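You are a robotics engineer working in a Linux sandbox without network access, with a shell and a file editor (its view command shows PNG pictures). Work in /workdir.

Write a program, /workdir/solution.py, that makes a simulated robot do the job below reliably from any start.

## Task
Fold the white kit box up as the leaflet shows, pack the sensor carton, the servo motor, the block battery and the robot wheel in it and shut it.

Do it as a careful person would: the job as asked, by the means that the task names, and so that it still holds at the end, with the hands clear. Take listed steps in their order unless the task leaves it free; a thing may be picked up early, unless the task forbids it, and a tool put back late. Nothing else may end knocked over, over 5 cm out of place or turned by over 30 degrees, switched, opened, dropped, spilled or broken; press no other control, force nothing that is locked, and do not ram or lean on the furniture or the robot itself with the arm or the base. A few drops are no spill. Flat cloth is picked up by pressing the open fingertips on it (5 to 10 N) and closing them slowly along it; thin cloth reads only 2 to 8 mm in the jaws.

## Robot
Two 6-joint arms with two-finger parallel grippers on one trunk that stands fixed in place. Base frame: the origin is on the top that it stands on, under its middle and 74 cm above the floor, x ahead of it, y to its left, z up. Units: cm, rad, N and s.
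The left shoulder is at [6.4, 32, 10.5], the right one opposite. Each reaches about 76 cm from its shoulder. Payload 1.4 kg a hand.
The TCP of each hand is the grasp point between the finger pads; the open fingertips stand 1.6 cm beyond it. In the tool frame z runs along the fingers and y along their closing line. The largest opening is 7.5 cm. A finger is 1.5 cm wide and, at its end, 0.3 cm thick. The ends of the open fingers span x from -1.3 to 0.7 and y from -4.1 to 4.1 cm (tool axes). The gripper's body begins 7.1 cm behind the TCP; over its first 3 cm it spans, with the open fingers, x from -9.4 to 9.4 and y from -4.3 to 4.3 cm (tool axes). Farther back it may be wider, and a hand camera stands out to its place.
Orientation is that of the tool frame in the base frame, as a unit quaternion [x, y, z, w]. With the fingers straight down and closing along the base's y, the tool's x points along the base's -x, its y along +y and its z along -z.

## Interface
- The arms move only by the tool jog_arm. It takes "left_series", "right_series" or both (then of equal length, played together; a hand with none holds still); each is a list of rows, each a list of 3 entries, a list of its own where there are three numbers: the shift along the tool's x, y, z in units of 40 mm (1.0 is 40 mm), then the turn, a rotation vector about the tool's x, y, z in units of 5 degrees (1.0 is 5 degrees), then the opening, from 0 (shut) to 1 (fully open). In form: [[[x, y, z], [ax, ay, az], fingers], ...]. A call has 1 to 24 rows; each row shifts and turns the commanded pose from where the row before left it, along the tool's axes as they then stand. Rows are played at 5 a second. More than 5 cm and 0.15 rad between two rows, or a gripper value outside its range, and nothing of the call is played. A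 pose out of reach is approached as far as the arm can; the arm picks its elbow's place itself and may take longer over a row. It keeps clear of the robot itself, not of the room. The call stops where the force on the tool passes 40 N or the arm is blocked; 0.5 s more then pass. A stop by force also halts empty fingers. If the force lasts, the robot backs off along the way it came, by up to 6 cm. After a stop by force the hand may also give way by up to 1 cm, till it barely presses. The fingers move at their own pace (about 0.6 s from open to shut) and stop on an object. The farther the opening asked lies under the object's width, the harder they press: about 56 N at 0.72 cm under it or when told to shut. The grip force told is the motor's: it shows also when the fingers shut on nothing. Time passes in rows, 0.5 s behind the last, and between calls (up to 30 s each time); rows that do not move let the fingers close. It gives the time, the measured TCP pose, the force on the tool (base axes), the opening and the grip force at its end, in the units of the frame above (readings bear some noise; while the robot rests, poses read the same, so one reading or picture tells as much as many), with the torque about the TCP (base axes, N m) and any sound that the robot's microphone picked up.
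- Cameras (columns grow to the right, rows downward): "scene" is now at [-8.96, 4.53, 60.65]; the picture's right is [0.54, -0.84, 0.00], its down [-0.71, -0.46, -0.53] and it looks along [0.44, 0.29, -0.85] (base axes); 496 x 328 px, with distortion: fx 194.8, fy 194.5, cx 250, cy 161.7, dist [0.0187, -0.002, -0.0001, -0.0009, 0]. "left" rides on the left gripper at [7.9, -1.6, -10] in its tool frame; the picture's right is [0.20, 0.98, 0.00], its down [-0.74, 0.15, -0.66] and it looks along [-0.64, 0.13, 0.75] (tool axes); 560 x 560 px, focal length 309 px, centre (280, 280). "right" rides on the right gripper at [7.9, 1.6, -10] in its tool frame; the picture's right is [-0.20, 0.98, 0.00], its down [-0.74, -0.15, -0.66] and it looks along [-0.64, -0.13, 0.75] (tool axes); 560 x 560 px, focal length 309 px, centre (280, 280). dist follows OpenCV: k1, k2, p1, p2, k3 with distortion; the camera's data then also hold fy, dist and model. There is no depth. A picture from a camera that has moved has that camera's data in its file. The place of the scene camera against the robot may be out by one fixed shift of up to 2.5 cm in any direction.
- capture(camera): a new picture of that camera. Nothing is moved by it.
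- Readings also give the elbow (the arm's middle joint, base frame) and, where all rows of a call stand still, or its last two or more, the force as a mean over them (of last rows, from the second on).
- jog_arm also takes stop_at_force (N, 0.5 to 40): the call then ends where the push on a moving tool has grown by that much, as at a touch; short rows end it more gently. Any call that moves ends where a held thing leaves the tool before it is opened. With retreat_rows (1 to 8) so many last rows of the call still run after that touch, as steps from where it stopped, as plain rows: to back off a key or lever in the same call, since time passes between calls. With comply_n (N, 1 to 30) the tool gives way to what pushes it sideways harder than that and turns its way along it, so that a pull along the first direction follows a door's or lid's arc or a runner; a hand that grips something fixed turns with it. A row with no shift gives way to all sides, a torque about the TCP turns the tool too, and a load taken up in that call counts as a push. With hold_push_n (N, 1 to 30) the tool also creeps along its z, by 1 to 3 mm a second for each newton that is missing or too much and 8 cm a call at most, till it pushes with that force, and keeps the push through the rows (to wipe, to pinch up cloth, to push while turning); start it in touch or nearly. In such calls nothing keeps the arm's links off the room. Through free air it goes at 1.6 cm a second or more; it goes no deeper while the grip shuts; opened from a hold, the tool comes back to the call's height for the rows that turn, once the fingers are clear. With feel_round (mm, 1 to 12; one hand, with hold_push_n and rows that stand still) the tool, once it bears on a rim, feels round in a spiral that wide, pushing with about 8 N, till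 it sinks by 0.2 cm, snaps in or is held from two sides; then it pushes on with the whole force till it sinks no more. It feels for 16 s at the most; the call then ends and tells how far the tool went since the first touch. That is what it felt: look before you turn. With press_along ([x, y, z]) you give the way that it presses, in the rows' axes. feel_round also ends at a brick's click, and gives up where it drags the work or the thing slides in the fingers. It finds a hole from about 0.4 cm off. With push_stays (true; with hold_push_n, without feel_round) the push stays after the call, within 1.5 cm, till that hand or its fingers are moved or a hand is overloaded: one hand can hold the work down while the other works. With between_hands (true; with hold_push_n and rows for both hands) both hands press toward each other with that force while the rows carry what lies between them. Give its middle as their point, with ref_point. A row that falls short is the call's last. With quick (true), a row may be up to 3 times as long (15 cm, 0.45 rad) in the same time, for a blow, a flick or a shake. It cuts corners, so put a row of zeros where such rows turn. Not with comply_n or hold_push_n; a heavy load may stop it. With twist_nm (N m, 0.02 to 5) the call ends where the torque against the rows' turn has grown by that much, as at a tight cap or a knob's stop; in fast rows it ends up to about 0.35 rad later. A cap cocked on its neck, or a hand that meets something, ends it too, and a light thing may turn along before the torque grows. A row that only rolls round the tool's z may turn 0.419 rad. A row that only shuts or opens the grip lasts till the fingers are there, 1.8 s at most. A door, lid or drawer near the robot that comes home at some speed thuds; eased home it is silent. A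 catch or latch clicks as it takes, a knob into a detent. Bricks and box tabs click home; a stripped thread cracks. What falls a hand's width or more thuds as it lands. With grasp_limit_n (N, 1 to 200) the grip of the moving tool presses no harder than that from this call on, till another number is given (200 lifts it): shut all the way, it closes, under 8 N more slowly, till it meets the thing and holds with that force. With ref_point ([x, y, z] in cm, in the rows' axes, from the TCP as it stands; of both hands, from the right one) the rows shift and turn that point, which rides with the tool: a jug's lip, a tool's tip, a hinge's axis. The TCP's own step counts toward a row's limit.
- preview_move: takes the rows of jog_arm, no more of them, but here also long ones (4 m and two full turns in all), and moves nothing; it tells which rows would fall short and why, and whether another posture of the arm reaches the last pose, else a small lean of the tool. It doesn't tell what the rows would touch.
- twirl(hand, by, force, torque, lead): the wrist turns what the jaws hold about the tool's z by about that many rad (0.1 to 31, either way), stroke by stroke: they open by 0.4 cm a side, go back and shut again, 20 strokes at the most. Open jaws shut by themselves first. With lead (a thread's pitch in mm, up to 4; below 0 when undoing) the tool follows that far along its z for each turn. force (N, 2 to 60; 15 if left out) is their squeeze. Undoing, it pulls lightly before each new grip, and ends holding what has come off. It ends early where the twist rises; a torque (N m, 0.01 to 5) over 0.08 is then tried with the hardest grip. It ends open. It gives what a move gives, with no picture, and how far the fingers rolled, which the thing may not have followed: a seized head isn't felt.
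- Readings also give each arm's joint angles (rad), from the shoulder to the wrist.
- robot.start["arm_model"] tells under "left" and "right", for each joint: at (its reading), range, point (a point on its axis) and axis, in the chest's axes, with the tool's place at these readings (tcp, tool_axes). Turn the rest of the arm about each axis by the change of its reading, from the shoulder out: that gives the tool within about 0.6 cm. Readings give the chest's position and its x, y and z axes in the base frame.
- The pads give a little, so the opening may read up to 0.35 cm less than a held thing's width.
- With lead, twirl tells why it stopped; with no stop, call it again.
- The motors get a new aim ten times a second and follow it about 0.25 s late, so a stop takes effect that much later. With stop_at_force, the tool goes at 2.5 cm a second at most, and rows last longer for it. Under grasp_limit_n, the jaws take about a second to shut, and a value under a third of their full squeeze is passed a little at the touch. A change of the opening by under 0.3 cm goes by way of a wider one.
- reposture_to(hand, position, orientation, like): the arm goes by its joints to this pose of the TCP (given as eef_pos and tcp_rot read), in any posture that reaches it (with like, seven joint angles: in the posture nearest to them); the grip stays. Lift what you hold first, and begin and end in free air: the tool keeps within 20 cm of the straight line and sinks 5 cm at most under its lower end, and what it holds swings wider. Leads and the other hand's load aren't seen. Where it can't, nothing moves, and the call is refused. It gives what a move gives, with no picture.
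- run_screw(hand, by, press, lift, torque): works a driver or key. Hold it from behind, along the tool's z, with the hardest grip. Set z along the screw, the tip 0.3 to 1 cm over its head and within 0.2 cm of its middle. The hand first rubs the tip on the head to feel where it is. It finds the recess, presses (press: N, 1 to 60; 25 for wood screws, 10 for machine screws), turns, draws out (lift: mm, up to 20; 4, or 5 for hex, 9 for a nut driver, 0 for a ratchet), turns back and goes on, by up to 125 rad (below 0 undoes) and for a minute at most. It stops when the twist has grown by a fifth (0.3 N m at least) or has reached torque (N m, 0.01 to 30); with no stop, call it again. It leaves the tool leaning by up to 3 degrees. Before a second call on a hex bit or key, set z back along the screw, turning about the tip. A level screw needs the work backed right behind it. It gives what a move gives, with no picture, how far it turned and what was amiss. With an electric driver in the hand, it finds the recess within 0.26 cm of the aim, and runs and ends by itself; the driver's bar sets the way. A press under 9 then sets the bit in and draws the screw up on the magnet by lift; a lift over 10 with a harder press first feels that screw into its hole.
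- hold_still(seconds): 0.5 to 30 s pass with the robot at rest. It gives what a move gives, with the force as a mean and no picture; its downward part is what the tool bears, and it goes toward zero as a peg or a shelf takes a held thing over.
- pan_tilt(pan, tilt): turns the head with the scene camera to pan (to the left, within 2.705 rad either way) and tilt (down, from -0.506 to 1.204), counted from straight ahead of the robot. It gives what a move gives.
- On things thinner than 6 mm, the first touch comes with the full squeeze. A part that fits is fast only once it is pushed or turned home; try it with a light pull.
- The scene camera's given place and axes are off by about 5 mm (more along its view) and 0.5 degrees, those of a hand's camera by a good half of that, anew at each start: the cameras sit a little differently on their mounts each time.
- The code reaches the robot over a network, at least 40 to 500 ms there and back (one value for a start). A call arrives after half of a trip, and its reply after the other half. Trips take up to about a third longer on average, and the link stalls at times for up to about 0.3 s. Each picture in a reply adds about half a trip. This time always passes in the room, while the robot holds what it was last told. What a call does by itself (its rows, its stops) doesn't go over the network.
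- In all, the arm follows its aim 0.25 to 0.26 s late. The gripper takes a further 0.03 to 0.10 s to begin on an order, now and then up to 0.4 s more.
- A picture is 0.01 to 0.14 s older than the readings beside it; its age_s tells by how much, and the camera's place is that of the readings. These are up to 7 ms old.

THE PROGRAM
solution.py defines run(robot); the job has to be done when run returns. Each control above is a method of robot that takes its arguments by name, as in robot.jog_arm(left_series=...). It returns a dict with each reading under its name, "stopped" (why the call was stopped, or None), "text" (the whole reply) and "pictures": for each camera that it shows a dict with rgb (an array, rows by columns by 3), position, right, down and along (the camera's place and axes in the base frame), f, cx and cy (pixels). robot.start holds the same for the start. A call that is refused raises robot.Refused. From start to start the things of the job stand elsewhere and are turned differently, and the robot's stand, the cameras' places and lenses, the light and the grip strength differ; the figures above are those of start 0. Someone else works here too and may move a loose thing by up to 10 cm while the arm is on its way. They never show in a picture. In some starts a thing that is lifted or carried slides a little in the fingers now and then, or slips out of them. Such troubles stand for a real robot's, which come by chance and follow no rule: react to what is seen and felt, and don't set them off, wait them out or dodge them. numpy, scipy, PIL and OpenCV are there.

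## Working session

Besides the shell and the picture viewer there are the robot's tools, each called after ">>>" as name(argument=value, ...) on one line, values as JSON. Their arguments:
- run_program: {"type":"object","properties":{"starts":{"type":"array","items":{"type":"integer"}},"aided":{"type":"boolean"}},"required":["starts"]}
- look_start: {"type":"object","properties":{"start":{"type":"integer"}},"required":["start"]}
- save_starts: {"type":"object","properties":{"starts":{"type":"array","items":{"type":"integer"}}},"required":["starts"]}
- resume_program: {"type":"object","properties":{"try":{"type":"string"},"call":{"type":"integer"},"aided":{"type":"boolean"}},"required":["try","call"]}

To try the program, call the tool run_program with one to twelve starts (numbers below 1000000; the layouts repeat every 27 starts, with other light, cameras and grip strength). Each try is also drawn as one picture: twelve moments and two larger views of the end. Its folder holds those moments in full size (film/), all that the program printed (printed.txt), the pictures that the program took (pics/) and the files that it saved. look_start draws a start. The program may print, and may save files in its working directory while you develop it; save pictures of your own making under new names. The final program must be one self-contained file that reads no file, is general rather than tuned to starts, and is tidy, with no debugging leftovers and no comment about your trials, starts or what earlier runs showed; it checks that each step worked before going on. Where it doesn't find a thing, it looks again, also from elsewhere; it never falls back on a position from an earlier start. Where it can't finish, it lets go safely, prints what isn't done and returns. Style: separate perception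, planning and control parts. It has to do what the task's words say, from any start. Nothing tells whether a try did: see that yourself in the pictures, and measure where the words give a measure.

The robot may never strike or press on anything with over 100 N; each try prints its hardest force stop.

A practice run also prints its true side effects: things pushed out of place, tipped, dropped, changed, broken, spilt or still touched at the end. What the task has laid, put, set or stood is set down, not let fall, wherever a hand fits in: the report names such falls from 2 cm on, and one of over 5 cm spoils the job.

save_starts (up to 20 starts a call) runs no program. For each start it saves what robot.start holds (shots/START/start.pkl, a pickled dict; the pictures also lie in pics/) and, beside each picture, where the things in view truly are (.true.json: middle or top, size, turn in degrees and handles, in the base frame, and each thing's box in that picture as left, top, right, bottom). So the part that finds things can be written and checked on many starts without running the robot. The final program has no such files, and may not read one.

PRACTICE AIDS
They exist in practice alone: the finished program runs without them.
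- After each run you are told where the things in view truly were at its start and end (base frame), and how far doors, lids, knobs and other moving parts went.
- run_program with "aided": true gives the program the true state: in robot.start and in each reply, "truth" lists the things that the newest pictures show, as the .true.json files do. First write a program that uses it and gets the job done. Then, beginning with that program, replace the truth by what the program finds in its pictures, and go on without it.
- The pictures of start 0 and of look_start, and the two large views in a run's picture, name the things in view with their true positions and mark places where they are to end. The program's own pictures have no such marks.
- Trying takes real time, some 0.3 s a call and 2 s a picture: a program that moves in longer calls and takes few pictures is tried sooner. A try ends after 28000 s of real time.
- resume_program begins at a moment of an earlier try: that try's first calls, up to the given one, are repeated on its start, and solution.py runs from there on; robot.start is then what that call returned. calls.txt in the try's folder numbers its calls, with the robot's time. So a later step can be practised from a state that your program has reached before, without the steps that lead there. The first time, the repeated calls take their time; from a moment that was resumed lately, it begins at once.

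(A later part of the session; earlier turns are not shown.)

```bash
cd /workdir; wc -l src/*.py dev/harness.py; cat mk.sh; ls runs | tail -20
```

```text
   234 src/a_geometry.py
   463 src/b_track.py
   234 src/b_zscene.py
   231 src/c_plan.py
   648 src/c_shapes.py
   274 src/c_zplanner.py
   143 src/d_control.py
   709 src/e_job.py
     4 src/f_run.py
    97 dev/harness.py
  3037 total
#!/bin/bash
cat src/[a-e]_*.py dev/harness.py "$@" > solution.py; python3 -m py_compile solution.py
045_start67
045_start69
045_start73
045_start74
045_start75
045_start79
046_start103
046_start105
046_start106
046_start107
046_start81
046_start84
046_start86
046_start88
046_start95
046_start97
046_start98
046_start99
047_start11
048_start0
```

```bash
cd /workdir; cat src/e_job.py | head -520
```

```text
# ======================================================================================================
# The job
# ======================================================================================================

class Failed(Exception):
    pass


class Changed(Exception):
    """A look has shown that things are not as a plan took them to be."""


class Job:
    MOST_TIME = 4000

    def __init__(self, robot):
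        self.robot, self.estimate = robot, Estimate()
        self.arms, self.room = Arms(robot, self.estimate), Room(self.estimate)
        self.planner = Planner(self.estimate, self.room)
        self.holding, self.parts, self.packed, self.tray = {}, {}, set(), None
        self.lifts, self.tries = collections.Counter(), collections.Counter()
        self.task = self.choice = None

    @property
    def angles(self):
        return self.estimate.angles

    def note(self, tag, hand=None):
        pass

    # --- looking with the head ---

    def head_views(self, pans, tilt=1.0):
        views = []
        for pan in np.clip(pans, -2.7, 2.7):
            self.robot.pan_tilt(pan=float(pan), tilt=tilt)
            views.append(View(self.robot.capture(camera='scene')['pictures']['scene']))
            hide_robot(views[-1], [self.balls(hand) for hand in HANDS])
        return views

    def views_of(self, place, offsets=(-0.5, 0.5)):
        return self.head_views(np.arctan2(place[1], place[0] + 16) + np.array(offsets))

    def scan_room(self):
        """Finds the table, the walls, the blank, the leaflet and the tray; where one does not show, again with the arms drawn in."""
        views = self.head_views(np.linspace(2.4, -2.4, 7))
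        edges = table_edges(views)
        self.room.furnish(edges, [beyond(edge, edges, views) for edge in edges])
        for tilt in (1.1, 0.9, None):
            (box, box_shows), (tray, tray_shows) = find_box(views, self.angles, edges), find_tray(views, edges)
            self.estimate.place_box(box, 1.0, 0.03)
            self.place_tray(tray)
            for view in views:
                view.hide(set_at(np.vstack([panel.outline for panel in PANELS.values()]) @ np.eye(2, 3), box))
            leaflet, leaflet_shows = find_leaflet(views, edges, np.array([0 * X, *map(shoulder, HANDS), self.estimate.origin, tray * [1, 1, 0]]))
            if leaflet_shows > 0.3:
                self.room.solids['leaflet'] = Solid(leaflet + unit(leaflet - leaflet.mean(0)))
            self.note('room %s box %s %.2f tray %s %.2f leaflet %s %.2f' % (edges[:, 2].round(), box * [1, 1, 57.3], box_shows, tray[:2], tray_shows, leaflet.mean(0)[:2], leaflet_shows))
            if box_shows > 0.5 and tray_shows > 0.4 and (leaflet_shows > 0.4 or tilt != 1.1):
                return
            if tilt:
                self.park_both()
                views = self.head_views(np.linspace(-2, 2, 6), tilt)
        raise Failed('the flat box or the tray is nowhere to be seen')

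    def place_tray(self, pose):
        self.tray, self.room.solids['tray'] = pose, Solid(set_at(block(TRAY_SIZE + [1, 1, 1.2]), pose))

    def check_tray(self, views):
        pose, shows = find_tray(views, self.room.table_edges, self.tray)
        if shows > 0.5:
            self.place_tray(pose)

    def refind_box(self):
        """Seeks the box with the head camera; where it does not show clearly, again with the arms drawn in."""
        for least in (0.6, 0.3):
            pose, shows = find_box(self.views_of(self.estimate.origin), self.angles, self.room.table_edges, self.estimate.x[36:])
            self.note('refind %s %.2f' % (pose * [1, 1, 57.3], shows))
            if shows > least:
                self.planner.forgive()
                return self.estimate.place_box(pose, 1.0, 0.05)
            self.park_both()

    # --- looking with the hands ---

    def balls(self, hand):
        return arm_balls(hand, self.arms.joints(hand), self.arms.width(hand))

    def hand_view(self, hand):
        view, (p, R) = View(self.robot.capture(camera=hand)['pictures'][hand]), self.arms.pose(hand)
        view.stated = copy.copy(view)
        self.estimate.correct(view, hand, self.arms.joints(hand))
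        hide_own_hand(view, p, R, self.arms.width(hand))
        hide_robot(view, [self.balls(OTHER[hand])])
        if hand in self.arms.carrying:
            view.hide(p + block((5.5, self.arms.width(hand), 2.4)) @ R.T)
        return view

    def look(self, hand):
        """Fits the box in a new picture: True if it matches, False if not, None if too little of it is in view."""
        self.view, q = self.hand_view(hand), self.arms.joints(hand)
        seen = self.estimate.fit_box(self.view, hand, q, 0.63)
        if seen is False:
            self.estimate.doubt_everything()
            seen = self.estimate.fit_box(self.view, hand, q, 0.52)
        return seen

    def confirm(self, hand, hinges=()):
        """Makes sure, just before a hand goes to the card, that the box and these hinges are as planned."""
        pose, angle = self.estimate.x[36:].copy(), sum(self.angles[name] for name in hinges)
        if self.look(hand) is False:
            raise Changed('the box is not where it was')
        if Moves.apart(pose, self.estimate.x[36:]) > 2.5 or abs(sum(self.angles[name] for name in hinges) - angle) > 9:
            raise Changed('the box has moved')

    def survey(self, hand, hinges=()):
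        """Looks at the box from where its place and these hinges show best, and from elsewhere till they are sure."""
        sure = {name: 7.5 if name == 'inner wall' else 4 for name in hinges if name != 'wall top'}
        matches, believed = 0, self.estimate.x[36:].copy()
        for tried in range(7):
            if tried == 3 and OTHER[hand] not in self.arms.carrying:
                self.park_both()
                hand = OTHER[hand]
            q = self.planner.viewpoint(hand, hinges, self.arms.goal[hand], self.balls(OTHER[hand]), tried > 0)
            if q is not None:
                with contextlib.suppress(Blocked):
                    self.go_to(hand, q, 0.0)
            seen = self.look(hand)
            matches += bool(seen)
            if matches > 1 or matches and (tried > 3 or all(self.estimate.angle_spread[name] < limit for name, limit in sure.items())):
                return
            if not matches and tried % 2:
                self.refind_box()
            elif not matches and tried:
                self.estimate.place_box(believed, 1.5, 0.08)
        raise Failed('the box does not show as it should')

    def calibrate(self, hand):
        """Learns an arm's errors from views of the flat box, and its camera's seat from where the open fingers show."""
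        greys = []
        for q in self.planner.calibration_postures(hand, self.balls(OTHER[hand])):
            with contextlib.suppress(Blocked):
                self.go_to(hand, q, FULL_OPENING)
                if self.look(hand) is False:
                    self.refind_box()
                    self.go_to(hand, q, FULL_OPENING)
                    self.look(hand)
                greys.append(self.view.rgb.mean(2))
                stated = self.view.stated, *self.arms.read_pose(hand)
        error = camera_seat_error(np.percentile(greys, 70, axis=0).astype(np.float32), *stated) if greys else None
        if error is not None:
            self.estimate.camera_seat[hand] = error
        self.park(hand)

    def overlook(self, place, elsewhere=False):
        """A view from above of this place with the nearer hand's camera, or with the other's; None if neither gets there."""
        for hand in sorted(HANDS, key=lambda hand: -SIDE[hand] * place[1]):
            self.park(OTHER[hand])
            q = self.planner.overlook(hand, place * [1, 1, 0], self.arms.goal[hand], self.balls(OTHER[hand]), elsewhere)
            if q is not None:
                with contextlib.suppress(Blocked):
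                    self.go_to(hand, q, 0.0)
                    if np.linalg.norm((place - self.estimate.origin)[:2]) < 10:
                        self.look(hand)
                    return self.hand_view(hand)
        return None

    def see_part(self, view, name):
        """The place and the yaw of a part in a hand's view, or None."""
        near = spot_part([view], name, self.room.table_edges)
        if near is not None:
            place, yaw, overlap = fit_part(view, name, near)
            self.note('see %s %s %.0f %.2f' % (name, place[:2], np.degrees(yaw), overlap))
            if overlap > 0.5 and (abs(view.project(place + block((5, 5, 2))) / view.size - 0.5) < 0.5).all():
                return place, yaw
        return None

    def find_parts(self, names, places):
        """Looks for these parts at these places, then all over the table, and then at these places from elsewhere."""
        def look_at(place, elsewhere=False):
            view = self.overlook(place, elsewhere) if place is not None and missing else None
            for name in list(missing) if view else ():
                if found := self.see_part(view, name):
                    self.parts[name] = Part(name, *found)
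                    missing.remove(name)

        missing = list(names)
        for place in places:
            look_at(place)
        if missing:
            self.park_both()
            views = self.head_views((-1.6, -0.8, 0, 0.8, 1.6))
            self.check_tray(views)
            for name in list(missing):
                look_at(spot_part(views, name, self.room.table_edges))
        for place in places * 2:
            look_at(place, True)
        return missing

    # --- moving ---

    def on_box(self, stops):
        return [stop.seen_from(self.estimate.origin, self.estimate.heading) for stop in stops]

    def here(self, hand):
        p, R = self.estimate.true_pose(hand, self.arms.goal[hand])
        heading = self.estimate.heading
        return Stop((p - self.estimate.origin) @ heading, heading.T @ R, self.arms.opening[hand], np.zeros(3))

    def follow(self, hand, stops, grip_limit=None):
        self.arms.follow({hand: self.on_box(stops)}, grip_limit)

    def glide(self, hand, stops, step=1.5):
        self.follow(hand, through([self.here(hand)] + stops, step))

    def steer(self, hand, stops):
        """Pushes card along an arc of stops. The aim stays just ahead of the hand, and the force grows till the card gives."""
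        places, offset, share, at = np.array([stop.place for stop in stops]), np.zeros(3), 1.0, 0
        ahead = unit(np.gradient(places, axis=0))
        for _ in stops:
            part = stops[at + 1:at + 3]
            self.follow(hand, [stop.but(place=stop.place + offset, force=share * stop.force) for stop in part])
            lag, give = (vector @ self.estimate.heading for vector in self.arms.lag_and_give(hand, *self.on_box(part[-1:])))
            errors = places - (part[-1].place - lag)
            at = np.linalg.norm(errors[max(at - 2, 0):at + 6], axis=1).argmin() + max(at - 2, 0)
            self.note('steer %d/%d %.1f %s' % (at, len(stops), share, offset.round(1)), hand)
            if at > len(stops) - 3:
                break
            share = np.clip(share + lag @ ahead[at] / (abs(give @ ahead[at]) + 1), 0.4, 2.2)
            offset = np.clip(0.9 * offset + 0.7 * (errors[at] - ahead[at] * (errors[at] @ ahead[at])), -1.5, 1.5)
        return stops[-1].shifted(offset)

    def lean_on(self, hand, stop, seconds):
        """Brings a hand to a stop against the spring of the card and keeps it there, with whatever force that takes."""
        way, force, until = unit(stop.force), 0.8 * np.linalg.norm(stop.force), self.arms.reading['time'] + seconds + 2
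        while (left := until - self.arms.reading['time']) > 0.5:
            self.follow(hand, [stop.but(force=force * way)])
            lag, give = (vector @ self.estimate.heading @ way for vector in self.arms.lag_and_give(hand, *self.on_box([stop.but(force=way)])))
            before, force = force, np.clip(force + (abs(lag) > 0.08) * lag / (give + 0.05), 0, 13)
            if force == before:
                self.arms.wait(np.clip(left - 1, 0.5, 5))

    def go_to(self, hand, q, opening):
        self.let_go(hand)
        width, margin = max(opening, self.arms.width(hand)), 2
        if hand in self.arms.carrying:
            width, margin, opening = FULL_OPENING, 2.6, self.arms.opening[hand]
        for _ in range(2):
            way = self.room.route(hand, self.arms.goal[hand], q, width, self.balls(OTHER[hand]), margin)
            if way is not None:
                return self.arms.travel(hand, way, opening)
            if OTHER[hand] in self.holding or q is PARKED:
                break
            self.park(OTHER[hand])
        raise Blocked(f'no free way for the {hand} arm')

    def fly(self, hand, stop):
        stop, = self.on_box([stop])
        self.go_to(hand, within_limits(hand, self.estimate.joints_for(hand, stop.tcp, stop.axes)), stop.opening)

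    def park(self, hand):
        if np.abs(PARKED - self.arms.goal[hand]).max() > 0.01:
            self.go_to(hand, PARKED, self.arms.opening[hand])

    def park_both(self):
        for hand in sorted(HANDS, key=lambda hand: hand in self.holding):
            with contextlib.suppress(Blocked):
                self.park(hand)
        for hand in HANDS:
            self.park(hand)

    def hold(self, hand, stop):
        now = self.holding.get(hand)
        if now is None or not np.allclose(now.tcp, stop.tcp) or not np.allclose(now.axes, stop.axes):
            self.let_go(OTHER[hand])
            self.park(OTHER[hand])
            self.planner.bad_holds.append((hand, stop.place))
            self.fly(hand, way_into(stop)[0])
            self.planner.bad_holds.pop()
            self.confirm(hand)
            self.planner.bad_holds.append((hand, stop.place))
            self.glide(hand, way_into(stop)[1:-2])
            if stop.place[2] > 1:
                self.arms.settle(hand)
            self.glide(hand, way_into(stop)[-2:])
            self.note('holds', hand)
            self.check_hold(hand, stop)
            self.planner.bad_holds.pop()
        elif not np.allclose(now.force, stop.force):
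            self.follow(hand, between(now, stop))
        self.holding[hand] = stop

    def check_hold(self, hand, stop):
        if self.arms.lag_and_give(hand, *self.on_box([stop]))[0][2] > 1.5:
            raise Blocked(f'the {hand} hand has slipped off')

    def let_go(self, hand):
        stop = self.holding.pop(hand, None)
        if stop is not None:
            self.follow(hand, through(way_into(stop)[::-1], 2))

    def withdraw(self):
        """Gets both hands off the card after a move has gone wrong."""
        for hand in sorted(HANDS, key=lambda hand: hand in self.holding):
            self.holding.pop(hand, None)
            for _ in range(3):
                now, width = self.here(hand), self.arms.width(hand)
                free = now.but(opening=min(width + 2.5, FULL_OPENING) if width > 0.15 and hand not in self.arms.carrying else now.opening)
                try:
                    if now.place[2] < 9:
                        self.follow(hand, [now.but(opening=free.opening)] * 3 + between(free, from_above(free, 9)), 200)
                    break
                except Blocked:
                    with contextlib.suppress(Blocked):
                        self.arms.retrace(hand)
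        self.estimate.box_may_have_moved(0.6, 0.04)

    def begin(self, task):
        """Picks a hand and an option for a task, sets the other hand, and brings the first one to the card."""
        worth, choice = self.planner.choose(task)
        if choice is None:
            raise Changed('the hands do not reach it')
        hand, option, hold = choice
        self.choice, self.task = (worth, hand, option), task
        self.planner.distrust(task, hand, option, task.retry_cost)
        if hold is None:
            self.let_go(hand)
            self.park(OTHER[hand])
        else:
            self.hold(OTHER[hand], hold)
        approach, *legs = task.legs(*option)
        self.fly(hand, approach[0])
        self.confirm(hand, task.hinges)
        self.glide(hand, approach)
        self.arms.settle(hand)
        self.note('ready', hand)
        return hand, legs

    def expect(self, expected):
        for name, (angle, spread) in expected.items():
            self.estimate.expect(name, angle, spread)

    def end(self, hand, leave, expected):
        self.follow(hand, leave, 200)
        self.estimate.box_may_have_moved(0.3, 0.01)
        self.expect(expected)
        self.survey(hand, expected)
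        self.note('left', hand)

    def slide(self, way):
        """Slides the box along a way, or along as much of it as one grip allows."""
        for count in np.unique(np.linspace(len(way), 1, 7).astype(int))[::-1]:
            task = Slide(self.angles, way[:count])
            if self.planner.choose(task)[0] > -0.3:
                break
        else:
            self.planner.lenience += 0.35
        hand, (grip, carry, leave) = self.begin(task)
        self.follow(hand, grip, 40)
        self.note('gripped', hand)
        self.follow(hand, carry)
        self.follow(hand, leave, 200)
        self.estimate.x[36:] += self.estimate.heading @ task.poses[-1]
        self.planner.forgive()
        self.estimate.box_may_have_moved(0.6, 0.04)
        self.estimate.expect(self.choice[2][0], 88, 4)
        self.survey(hand)
        self.note('slid', hand)

    def make_room(self, tasks):
        """Slides the box to where the first of these tasks, and as many as can be of the next ones, can be done."""
        if self.planner.worth_at(tasks[:1]):
            return
        self.check_tray(self.views_of(self.tray, (0,)))
        moves, best, tried = Moves(self.estimate, self.room), (0, None), 0
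        for tried, node in enumerate(itertools.islice(moves.promising(tasks), 60)):
            worths = self.planner.worth_at(tasks, moves.poses[node])
            merit = len(worths) + max(min(worths, default=0), -1.5) / 2
            best = max(best, (merit, node), key=lambda pair: pair[0])
            if best[0] > len(tasks) + 0.25 - tried / 15 and best[1] is not None:
                break
        goal = best[1]
        self.note('goal %s %.1f %d' % (goal and moves.poses[goal] * [1, 1, 57.3], best[0], tried))
        if goal is None:
            self.planner.lenience += 0.7
            return
        for _ in range(6):
            self.slide(moves.way_to(goal))
            moves = Moves(self.estimate, self.room)
            if moves.apart(moves.now, moves.poses[goal]) < 1.5:
                return

    # --- folding ---

    def lift_edge(self, task):
        task.press, task.squeeze, task.dip = task.EFFORTS[self.lifts[task.name] % len(task.EFFORTS)]
        self.lifts[task.name] += 1
        hand, (down, touch, firm, lift, leave) = self.begin(task)
        self.follow(hand, down)
        self.follow(hand, touch, 10)
        self.follow(hand, firm)
        self.follow(hand, firm[-1:], task.squeeze)
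        self.note('touch', hand)
        self.follow(hand, lift)
        self.note('lifted', hand)
        self.end(hand, leave, task.outcome)

    def bend(self, task):
        """Follows a task's arc, and keeps the card bent for a while so that it springs back less."""
        hand, (arc, leave) = self.begin(task)
        self.follow(hand, arc)
        self.note('bent', hand)
        if task.dwell:
            self.arms.wait(task.dwell)
        self.end(hand, leave, task.outcome)

    def overbend(self, task):
        hand, (closer, arc, leave) = self.begin(task)
        self.follow(hand, closer)
        self.lean_on(hand, self.steer(hand, arc), task.dwell)
        self.note('held', hand)
        self.end(hand, leave, task.outcome)

    def square(self, task):
        hand, (grip, _, leave) = self.begin(task)
        self.follow(hand, grip * 3, 40)
        self.arms.wait(4)
        self.note('gripped', hand)
        self.end(hand, leave, task.outcome)

    def roll_front(self, task):
        hand, (arc, shut) = self.begin(task)
        option, clicks = self.choice[2], self.arms.clicks
        self.follow(hand, arc)
        self.note('bent', hand)
        self.follow(hand, shut * 2, 200)
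        self.note('shut', hand)
        pinch = shut[0]
        for _ in range(3):
            if self.arms.clicks > clicks or not 0.6 < self.arms.width(hand) < 1.6:
                break
            pinch = self.latch_front(hand, pinch, FrontLatch(task.angles, hand, *option[:2], option[3]))
        latched = self.arms.clicks > clicks
        free = pinch.but(opening=3.0 if latched else FULL_OPENING)
        self.end(hand, [free] * 3 + between(free, from_above(free, 8), 2),
                 task.outcome if latched else {'front wall': (55, 15), 'wall top': (30, 15), 'inner wall': (65, 15)})

    def latch_front(self, hand, pinch, task):
        """Presses the wall top down with the other hand; the pinch is eased meanwhile, so that the inner wall can sink."""
        other, clicks = OTHER[hand], self.arms.clicks
        self.let_go(other)
        self.park(other)
        choice = self.planner.choose(task)[1]
        if choice is None:
            return pinch
        better, (hover, over, above, last, press) = task.pinch(*choice[1]), way_into(choice[2])
        if not np.allclose(better.axes, pinch.axes):
            self.follow(hand, [pinch.but(opening=2.0)] * 2 + between(pinch.but(opening=2.0), better.but(opening=2.0), 0.7))
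            self.follow(hand, [better] * 3)
        self.holding[hand], eased = better, better.but(opening=self.arms.width(hand) + 0.4)
        self.fly(other, hover)
        self.glide(other, [over, above])
        self.arms.settle(other)
        self.follow(other, [last])
        self.note('top', other)
        for force in (12, 22, 28):
            press = press.but(force=-force * (Z + 0.2 * X))
            self.follow(other, between(last, press))
            last = press
            if force > 20:
                rocked = better.but(axes=turn(Y, -0.2) @ better.axes)
                self.follow(hand, [eased] * 3 + [better] * 3)
                self.note('eased', hand)
                if force > 25 and self.arms.clicks < clicks + 2:
                    self.follow(hand, between(better, rocked, 1, 0.04) + [rocked.but(opening=eased.opening)] * 2 + [eased] * 2 + [better] * 3)
                    self.note('rocked', hand)
        self.holding = {other: press}
        self.park(other)
        return better

    def lift_lid(self, task):
        hand, (grip, lift, leave) = self.begin(task)
        self.follow(hand, grip, 15)
        self.follow(hand, lift)
        self.note('bent', hand)
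        self.end(hand, leave, task.outcome)

    def option_for(self, task):
        choice = self.planner.choose(task)[1]
        if choice is None:
            raise Changed('the hands do not reach it')
        return choice[1]

    def shut_lid(self, task):
        """One hand swings the lid down and backs it, the other tucks the flap in; then the first presses the lid home."""
        hand, (arc,) = self.begin(task)
        other, press = OTHER[hand], task.sequel(hand, self.choice[2])
        option = self.option_for(press)
        tuck, (lower, backing, folding, entering, keeping, home, leave) = press.sequel(hand, option), press.legs(*option)
        approach, fold_in, guide, away = tuck.legs(*self.option_for(tuck))
        self.follow(hand, arc)
        self.arms.wait(task.dwell)
        self.note('bent', hand)
        self.expect({name: (task.swung(task.end)[name], 6) for name in task.hinges})
        self.park(other)
        self.follow(hand, between(arc[-1], lower[0], 0.5) + backing)
        self.note('backing', hand)
        self.expect({name: (press.still[name], 5) for name in task.hinges})
        self.holding[hand] = backing[-1]
        self.fly(other, approach[0])
        self.look(other)
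        self.glide(other, approach)
        self.arms.settle(other)
        self.follow(other, between(approach[-1], fold_in[0], 0.7))
        self.note('at flap', other)
        for mine, others in ((folding, fold_in), (entering, guide), (keeping, away)):
            self.arms.follow({hand: self.on_box(mine), other: self.on_box(others)})
            self.note('tuck', hand)
```

```bash
cd /workdir; sed -n 520,720p src/e_job.py; cat src/f_run.py; cat dev/harness.py
```

```text
            self.note('tuck', hand)
            self.note('tuck', other)
        self.follow(hand, home)
        self.lean_on(hand, home[-1], 15)
        self.note('pressed', hand)
        del self.holding[hand]
        self.end(hand, leave, task.outcome)

    def perform(self, task):
        actions = {EdgeLift: self.lift_edge, Overbend: self.overbend, EarFold: self.bend, Square: self.square,
                   FrontRoll: self.roll_front, LidLift: self.lift_lid, LidSwing: self.bend, LidShut: self.shut_lid}
        actions[type(task)](task)

    def attempt(self, action, *arguments):
        """Does an action; where an arm is stopped on the way or things have changed, it frees the hands and looks at the box anew."""
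        if self.arms.reading['time'] > self.MOST_TIME:
            raise Failed('it takes too long')
        self.task, self.choice = None, (0, 'left', None)
        try:
            action(*arguments)
        except (Blocked, Changed) as trouble:
            self.note('BLOCKED ' + str(trouble)[:80])
            doubtful = self.task.outcome if self.task else {}
            if isinstance(trouble, Blocked):
                if self.task:
                    self.planner.distrust(self.task, *self.choice[1:], 0.8)
                for name in doubtful:
                    self.estimate.expect(name, self.angles[name], 12)
                self.withdraw()
            with contextlib.suppress(Blocked):
                self.put_back()
                self.survey(self.choice[1], doubtful)

    def fold_up(self, stages):
        """Does what is left of these stages, always the earliest first, moving the box where the hands do not reach."""
        moves, last = 0, None
        while due := [(i, name) for i, (names, kinds) in enumerate(stages) for name in names
                      if any(kind.due(self.angles, name, self.tries[kinds, name]) for kind in kinds)]:
            stage, name = due[0]
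            plans = [list(itertools.islice(agenda(self.angles, stages[stage:], name, self.tries), 4)) for i, name in due if i == stage]
            tasks = next((plan for plan in plans if self.planner.worth_at(plan[:1])), None)
            name, kinds = (tasks or plans[0])[0].name, stages[stage][1]
            self.tries[kinds, name] += bool(tasks)
            moves = 0 if tasks else moves + 1
            if self.tries[kinds, name] > 5 * len(kinds) + 2 or moves > 6:
                raise Failed(f'the {name if isinstance(name, str) else name[0]} ' + ('does not stay folded' if tasks else 'is out of reach'))
            self.note(f'== {type(tasks[0]).__name__ if tasks else "move"} {name}')
            if tasks:
                self.attempt(self.perform, tasks[0])
                if (kinds, name) != last:
                    self.planner.lenience, last = 0.0, (kinds, name)
            else:
                self.attempt(self.make_room, plans[0])

    # --- packing ---

    def pack_all(self):
        """Packs the parts in their order, and looks into the box at the end to see that all lie right."""
        last_seen = dict.fromkeys(PARTS, self.tray)
        for _ in range(30):
            name = next((name for name in PARTS if name not in self.packed), None)
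            if name is None and self.check_packed():
                return
            if name is not None:
                if name not in self.parts:
                    unknown = [other for other in PARTS if other not in self.parts and other not in self.packed]
                    self.attempt(self.find_parts, unknown, [last_seen[name]] + [self.estimate.origin] * (last_seen[name] is not self.tray))
                if name in self.parts:
                    last_seen[name] = self.parts[name].place
                    self.note('== pack ' + name)
                    self.attempt(self.pack, name)
        raise Failed('not all parts lie in the box')

    def check_packed(self):
        """Looks for all parts; those that show elsewhere than well inside the box have to be packed anew."""
        self.parts = {}
        self.attempt(self.find_parts, PARTS, [self.estimate.origin])
        self.parts = {name: part for name, part in self.parts.items() if not part.packed(self.estimate.origin, self.estimate.heading)}
        self.packed = set(PARTS) - set(self.parts)
        return not self.parts

    def pack(self, name):
        """Takes a part up and sets it down in the box, or first moves the box to where that can be done."""
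        part = self.parts[name]
        if part.packed(self.estimate.origin, self.estimate.heading) and np.linalg.norm(self.on_table(part.slot) - part.place) < 1.2:
            return self.packed.add(self.parts.pop(name).name)
        others = [other for other in self.parts.values() if other is not part]
        tasks = [Pack(self.angles, part, hand, self.planner.grips(hand, part, others)) for hand in HANDS]
        (worth, choice), task = max(((self.planner.choose(task), task) for task in tasks), key=lambda pair: (pair[0][0], len(pair[1].options)))
        if not task.options:
            raise Failed(f'the {name} is out of reach')
        if choice is None:
            return self.make_room([task])
        hand, option = choice[:2]
        self.choice, self.task = (worth, hand, option), task
        self.planner.distrust(task, hand, option, 0.3)
        self.let_go(hand)
        self.park(OTHER[hand])
        if self.take(hand, part, option):
            self.set_down(hand, task, option)
            self.packed.add(name)

    def on_table(self, spot):
        return self.estimate.origin + self.estimate.heading @ [*spot, CARD]

    def take(self, hand, part, option):
        """Takes a part up, unless a last look shows that it lies otherwise than planned."""
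        self.fly(hand, from_above(self.at_part(part, option), 9))
        found = self.see_part(self.hand_view(hand), part.name)
        del self.parts[part.name]
        if found is None:
            return False
        moved, (part, turned) = np.linalg.norm(found[0] - part.place), part.seen_at(*found)
        if moved > 2.5 or turned > 0.25:
            self.parts[part.name] = part
            return False
        grip = self.at_part(part, option)
        self.glide(hand, [from_above(grip, 5), grip.shifted(2.2 * Z)])
        self.arms.settle(hand)
        self.glide(hand, [grip], 0.7)
        self.note('ready', hand)
        shut = grip.but(opening=part.narrowest(option[0]) - 1.4)
        self.follow(hand, [shut] * 3, 25)
        self.note('taken', hand)
        if not part.narrowest(option[0]) - 0.85 < self.arms.width(hand) < part.across(option[0]) + 0.45:
            raise Blocked(f'the {part.name} is not between the fingers')
        self.arms.carrying[hand] = part, option
        self.glide(hand, [from_above(shut, Pack.HEIGHT)])
        return True

    def set_down(self, hand, task, option):
        (approach, down, leave), width = task.legs(*option), self.arms.width(hand)
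        self.fly(hand, approach[0])
        self.confirm(hand)
        self.glide(hand, approach)
        self.arms.settle(hand)
        if self.arms.width(hand) < width - 0.7:
            self.arms.carrying.clear()
            raise Blocked(f'the {task.name} has slipped out')
        self.follow(hand, down)
        self.note('down', hand)
        self.arms.carrying.clear()
        self.follow(hand, leave[:-1] + between(*leave[-2:], 1.5), 200)

    def put_back(self):
        """Sets what a hand still carries down where it was taken."""
        for hand, (part, option) in list(self.arms.carrying.items()):
            free = self.at_part(part, option)
            shut = free.but(opening=self.arms.opening[hand])
            self.fly(hand, from_above(shut, Pack.HEIGHT))
            self.glide(hand, [shut.shifted(Z), shut], 1)
            self.arms.carrying.clear()
            self.follow(hand, [free] * 3 + between(free, from_above(free, 9), 1.5), 200)

    def at_part(self, part, option):
        heading = self.estimate.heading
        return part.grip(*option[:2]).seen_from((part.place - self.estimate.origin) @ heading, heading.T @ part.axes)

    # --- the whole job ---

    def shut(self):
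        """Shuts the lid, and sees that it stays shut with the hands clear."""
        while True:
            self.fold_up([STAGES[4], LAST_STAGE])
            self.park_both()
            self.arms.wait(10)
            self.estimate.expect('lid', self.angles['lid'], 6)
            self.survey(self.choice[1], ['lid'])
            if not LidShut.due(self.angles, 'lid', 0):
                return

    def prepare(self):
        self.scan_room()
        self.park_both()
        for hand in sorted(HANDS, key=lambda hand: -SIDE[hand] * self.estimate.origin[1]):
            self.calibrate(hand)

    def carry_out(self):
        steps = [('find the things', self.prepare), ('fold the box up', lambda: self.fold_up(STAGES)),
                 ('pack the parts', self.pack_all), ('shut the lid', self.shut)]
        try:
            while steps:
                steps[0][1]()
                del steps[0]
        except (Failed, Blocked) as trouble:
            print(f'Not done: {", ".join(name for name, _ in steps)} ({trouble}).')
            self.withdraw()
        for clear in (self.put_back, self.park_both):
            with contextlib.suppress(Blocked):
                clear()


def run(robot):
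    Job(robot).carry_out()


# ---------------------------------------------------------------- development harness
import pickle, time
np.set_printoptions(precision=2, suppress=True, linewidth=170)
RESUME = None
SHORT = {'bottom': 'b', 'front wall': 'FW', 'wall top': 'WT', 'inner wall': 'IW', 'back wall': 'BW', 'lid': 'LID', 'flap': 'FL'}
TRUE = {'front wall': 'front wall', 'wall top': 'wall top', 'inner wall': 'inner wall', 'back wall': 'back wall', 'lid': 'lid', 'flap': 'lid flap'}
for s_, n_ in ((1, 'right'), (-1, 'left')):
    for k_, t_, a_ in (('side', 'side', 'S'), ('front ear', 'front ear', 'fe'), ('back ear', 'back ear', 'be'), ('wing', 'lid wing', 'W')):
        TRUE[k_, s_] = n_ + ' ' + t_; SHORT[k_, s_] = a_ + '+-'[s_ < 0]

class Rec:
    def __init__(self, robot):
        self.r = robot; self.start = robot.start; self.Refused = robot.Refused; self.log = [('start', {}, dict(robot.start))]; self.states = {}
    def __getattr__(self, n):
        def f(**k):
            out = getattr(self.r, n)(**k); self.log.append((n, k, dict(out)))
            for key in out:
                if 'out of reach' in key or 'heard' in key: print('  !', key, out[key])
            return out
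        return f

class Dev(Job):
    CHEAT = False; MOST_TIME = 2300; CONTACTS = 0; VIEW = (20, 25, (0, 0, 3), 44); SHOW = ()
    def __init__(self, robot, sim=None):
        Job.__init__(self, robot); self.sim = sim; self.E = self.estimate; self.mem = {}; self.ims = []; self.shown = {}; self.seen = {}; self.choice = None
        if RESUME:
            st = pickle.loads(bytes.fromhex(RESUME)); vars(self.E).update(st['E']); vars(self.arms).update(st['arms']); self.mem = st['mem']
            self.holding = {h: Stop(**v) for h, v in st.get('holding', {}).items()}
        if sim:
            self.room.walls = np.array([[0, -1, 55.]]); self.room.table_edges = np.array([[-1, 0, 47.]]); self.look('left'); self.tray = np.array([30., 70, 0]); self.check_tray = self.views_of = lambda *a: None
    def mark(self, name):
        if self.sim: return
        self.robot.states[name] = (len(self.robot.log) - 1, pickle.dumps(dict(E={k: v for k, v in vars(self.E).items() if k != 'last_fit'}, mem=self.mem,
            holding={h: vars(s) for h, s in self.holding.items()}, arms={k: v for k, v in vars(self.arms).items() if k not in ('robot', 'estimate', 'reading', 'carrying')})))
    def things(self): return {t['name'].replace('white kit box ', ''): t for t in self.robot.log[-1][2].get('truth', [])}
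    def true_angles(self):
        if self.sim: A = self.sim.angles(); return {k: A[v] for k, v in TRUE.items()}
        T = self.things(); self.seen.update({k: T[v]['now'] for k, v in TRUE.items() if v in T}); return self.seen
    def look(self, hand):
        if self.sim:
            o, B = self.sim.true_box(); self.E.place_box([*o[:2], np.arctan2(B[1, 0], B[0, 0])], .1, .01); self.E.angles.update(self.true_angles())
            self.E.angle_spread = {k: 0.7 for k in HINGES}; return True
        before = {k: v for k, v in vars(self.E).items() if k != 'last_fit'}; before = pickle.dumps(before)
        ok = Job.look(self, hand); f = self.E.last_fit; T = self.true_angles(); self.fresh = {k for k, v in TRUE.items() if v in self.things()}
        self.robot.states.setdefault('looks', []).append((len(self.robot.log) - 1, hand, before, dict(T)))
        off = ' '.join('%s%.0f~%.0f(%.0f)' % (SHORT[k], self.angles[k], self.E.angle_spread[k], a) for k, a in T.items() if k in self.fresh and abs(a - self.angles[k]) > 3.5)
        if off or not ok: print('  look', hand[0], ok, f and '%.0f %.2f' % (f.weight, f.support), off)
        if self.CHEAT: self.E.angles.update(T)
        return ok
    STEP = 0
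    def follow(self, hand, stops, grip_limit=None):
        if not self.STEP or len(stops) < 14 or grip_limit: return Job.follow(self, hand, stops, grip_limit)
        for i in range(0, len(stops), self.STEP): Job.follow(self, hand, stops[i:i + self.STEP]); self.note('step', hand)
    def tip(self, hand, finger=0):
        p, R = self.arms.pose(hand); return (p + R @ fingertip(finger, self.arms.width(hand)) - self.E.origin) @ self.E.heading
    def note(self, tag, hand=None):
        if tag == 'holds' and self.tip(hand)[2] < 1 and not isinstance(self.task, LidShut): return
        if tag.startswith('steer') and int(tag.split()[1].split('/')[0])%4: return
        out = '%-7s t%.0f ' % (tag, self.arms.reading['time'])
        if tag == 'ready' and self.choice:
            out += '[%.1f %s %s] ' % (self.choice[0], self.choice[1][0], ' '.join(str(np.round(o, 1)[:2] if isinstance(o, np.ndarray) else SHORT.get(o, o)) for o in self.choice[2]))
            for h, s in self.holding.items(): out += 'hold %s lean %.0f ' % (s.place[:2], np.degrees(np.arccos(-s.axes[2, 2])))
        elif hand:
            t = self.tip(hand); out += '%s F%s w%.2f ' % (t.round(1), (self.arms.push(hand, self.E.origin + self.E.heading @ t) @ self.E.heading).round(0), self.arms.width(hand))
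        if tag in ('touch', 'lifted'): out += '%s %s g%.0f ' % (self.tip(hand, 1).round(1), self.tip(hand, -1).round(1), self.arms.reading[hand + '_gripper_force'])
        A = dict(self.true_angles()) or dict(self.angles); out += ' '.join('%s%.0f' % (SHORT[k] + '=', a) for k, a in A.items() if abs(a - self.shown.get(k, 0)) > 1.4)
        self.shown.update({k: a for k, a in A.items() if abs(a - self.shown.get(k, 0)) > 1.4})
        if self.sim:
            o, B = self.sim.true_box(); m = (o - self.E.origin) @ self.E.heading; a = np.degrees(to_rotvec(B @ self.E.heading.T))
            if np.abs(m).max() > .15 or np.abs(a).max() > 1: out += ' box %s %s' % (m.round(1), a.round(0))
            if self.sim.hits: out += ' HITS %s' % self.sim.hits; self.sim.hits = {}
            if self.CONTACTS: out += ' | ' + ', '.join('%s/%s %.0f' % (a, b, f) for (a, b), f in self.sim.contacts().items() if f > self.CONTACTS and 'table' not in a + b and 'bottom' not in a + b).replace('right', 'r').replace('left', 'l').replace('finger', 'f')
            if tag in self.SHOW: self.ims.append(self.sim.render(*self.VIEW, label=tag))
        elif 'white kit box' in self.things():
            b = self.things()['white kit box']; b = (b['centre'], b['yaw'], b['tilt'])
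            if b != self.shown.get('box'): out += ' box %s %s t%s' % b; self.shown['box'] = b
        if tag in ('slid', 'end'): out += ' est %s' % (self.E.x[36:] * [1, 1, 57.3]).round(1)
        print(out)

def run(robot):
    rec = Rec(robot)
    try: main(Dev(rec))
    finally:
        pickle.dump(rec.log, open('log.pkl', 'wb')); pickle.dump(rec.states, open('states.pkl', 'wb'))

def why(d, task, top=3):
    out = []; P = d.planner; panels = raised_panels([task.still])
    for cost, option, stops in task.paths:
        tcp, axes, opening, force = (np.array([getattr(s, k) for s in stops]) for k in ('tcp', 'axes', 'opening', 'force'))
        for hand in HANDS:
            q, m = P.reach(hand, tcp, axes, force); c, r = arm_balls(hand, q, opening); k = BLADE_BALLS
            g = [m, d.room.fixed_clearance(c[0, :, k:], r[k:]), body_clearance(hand, c, r).min(0), d.room.box_clearance(c[0, :, task.touching:], r[task.touching:], panels)]
            out.append((round(min(x.min() for x in g), 1), hand, option, [(round(float(x.min()), 1), int(x.argmin())) for x in g], len(stops), q[0, m.argmin()]))
    for o in sorted(out, key=lambda o: -o[0])[:top]: print(*o)
```

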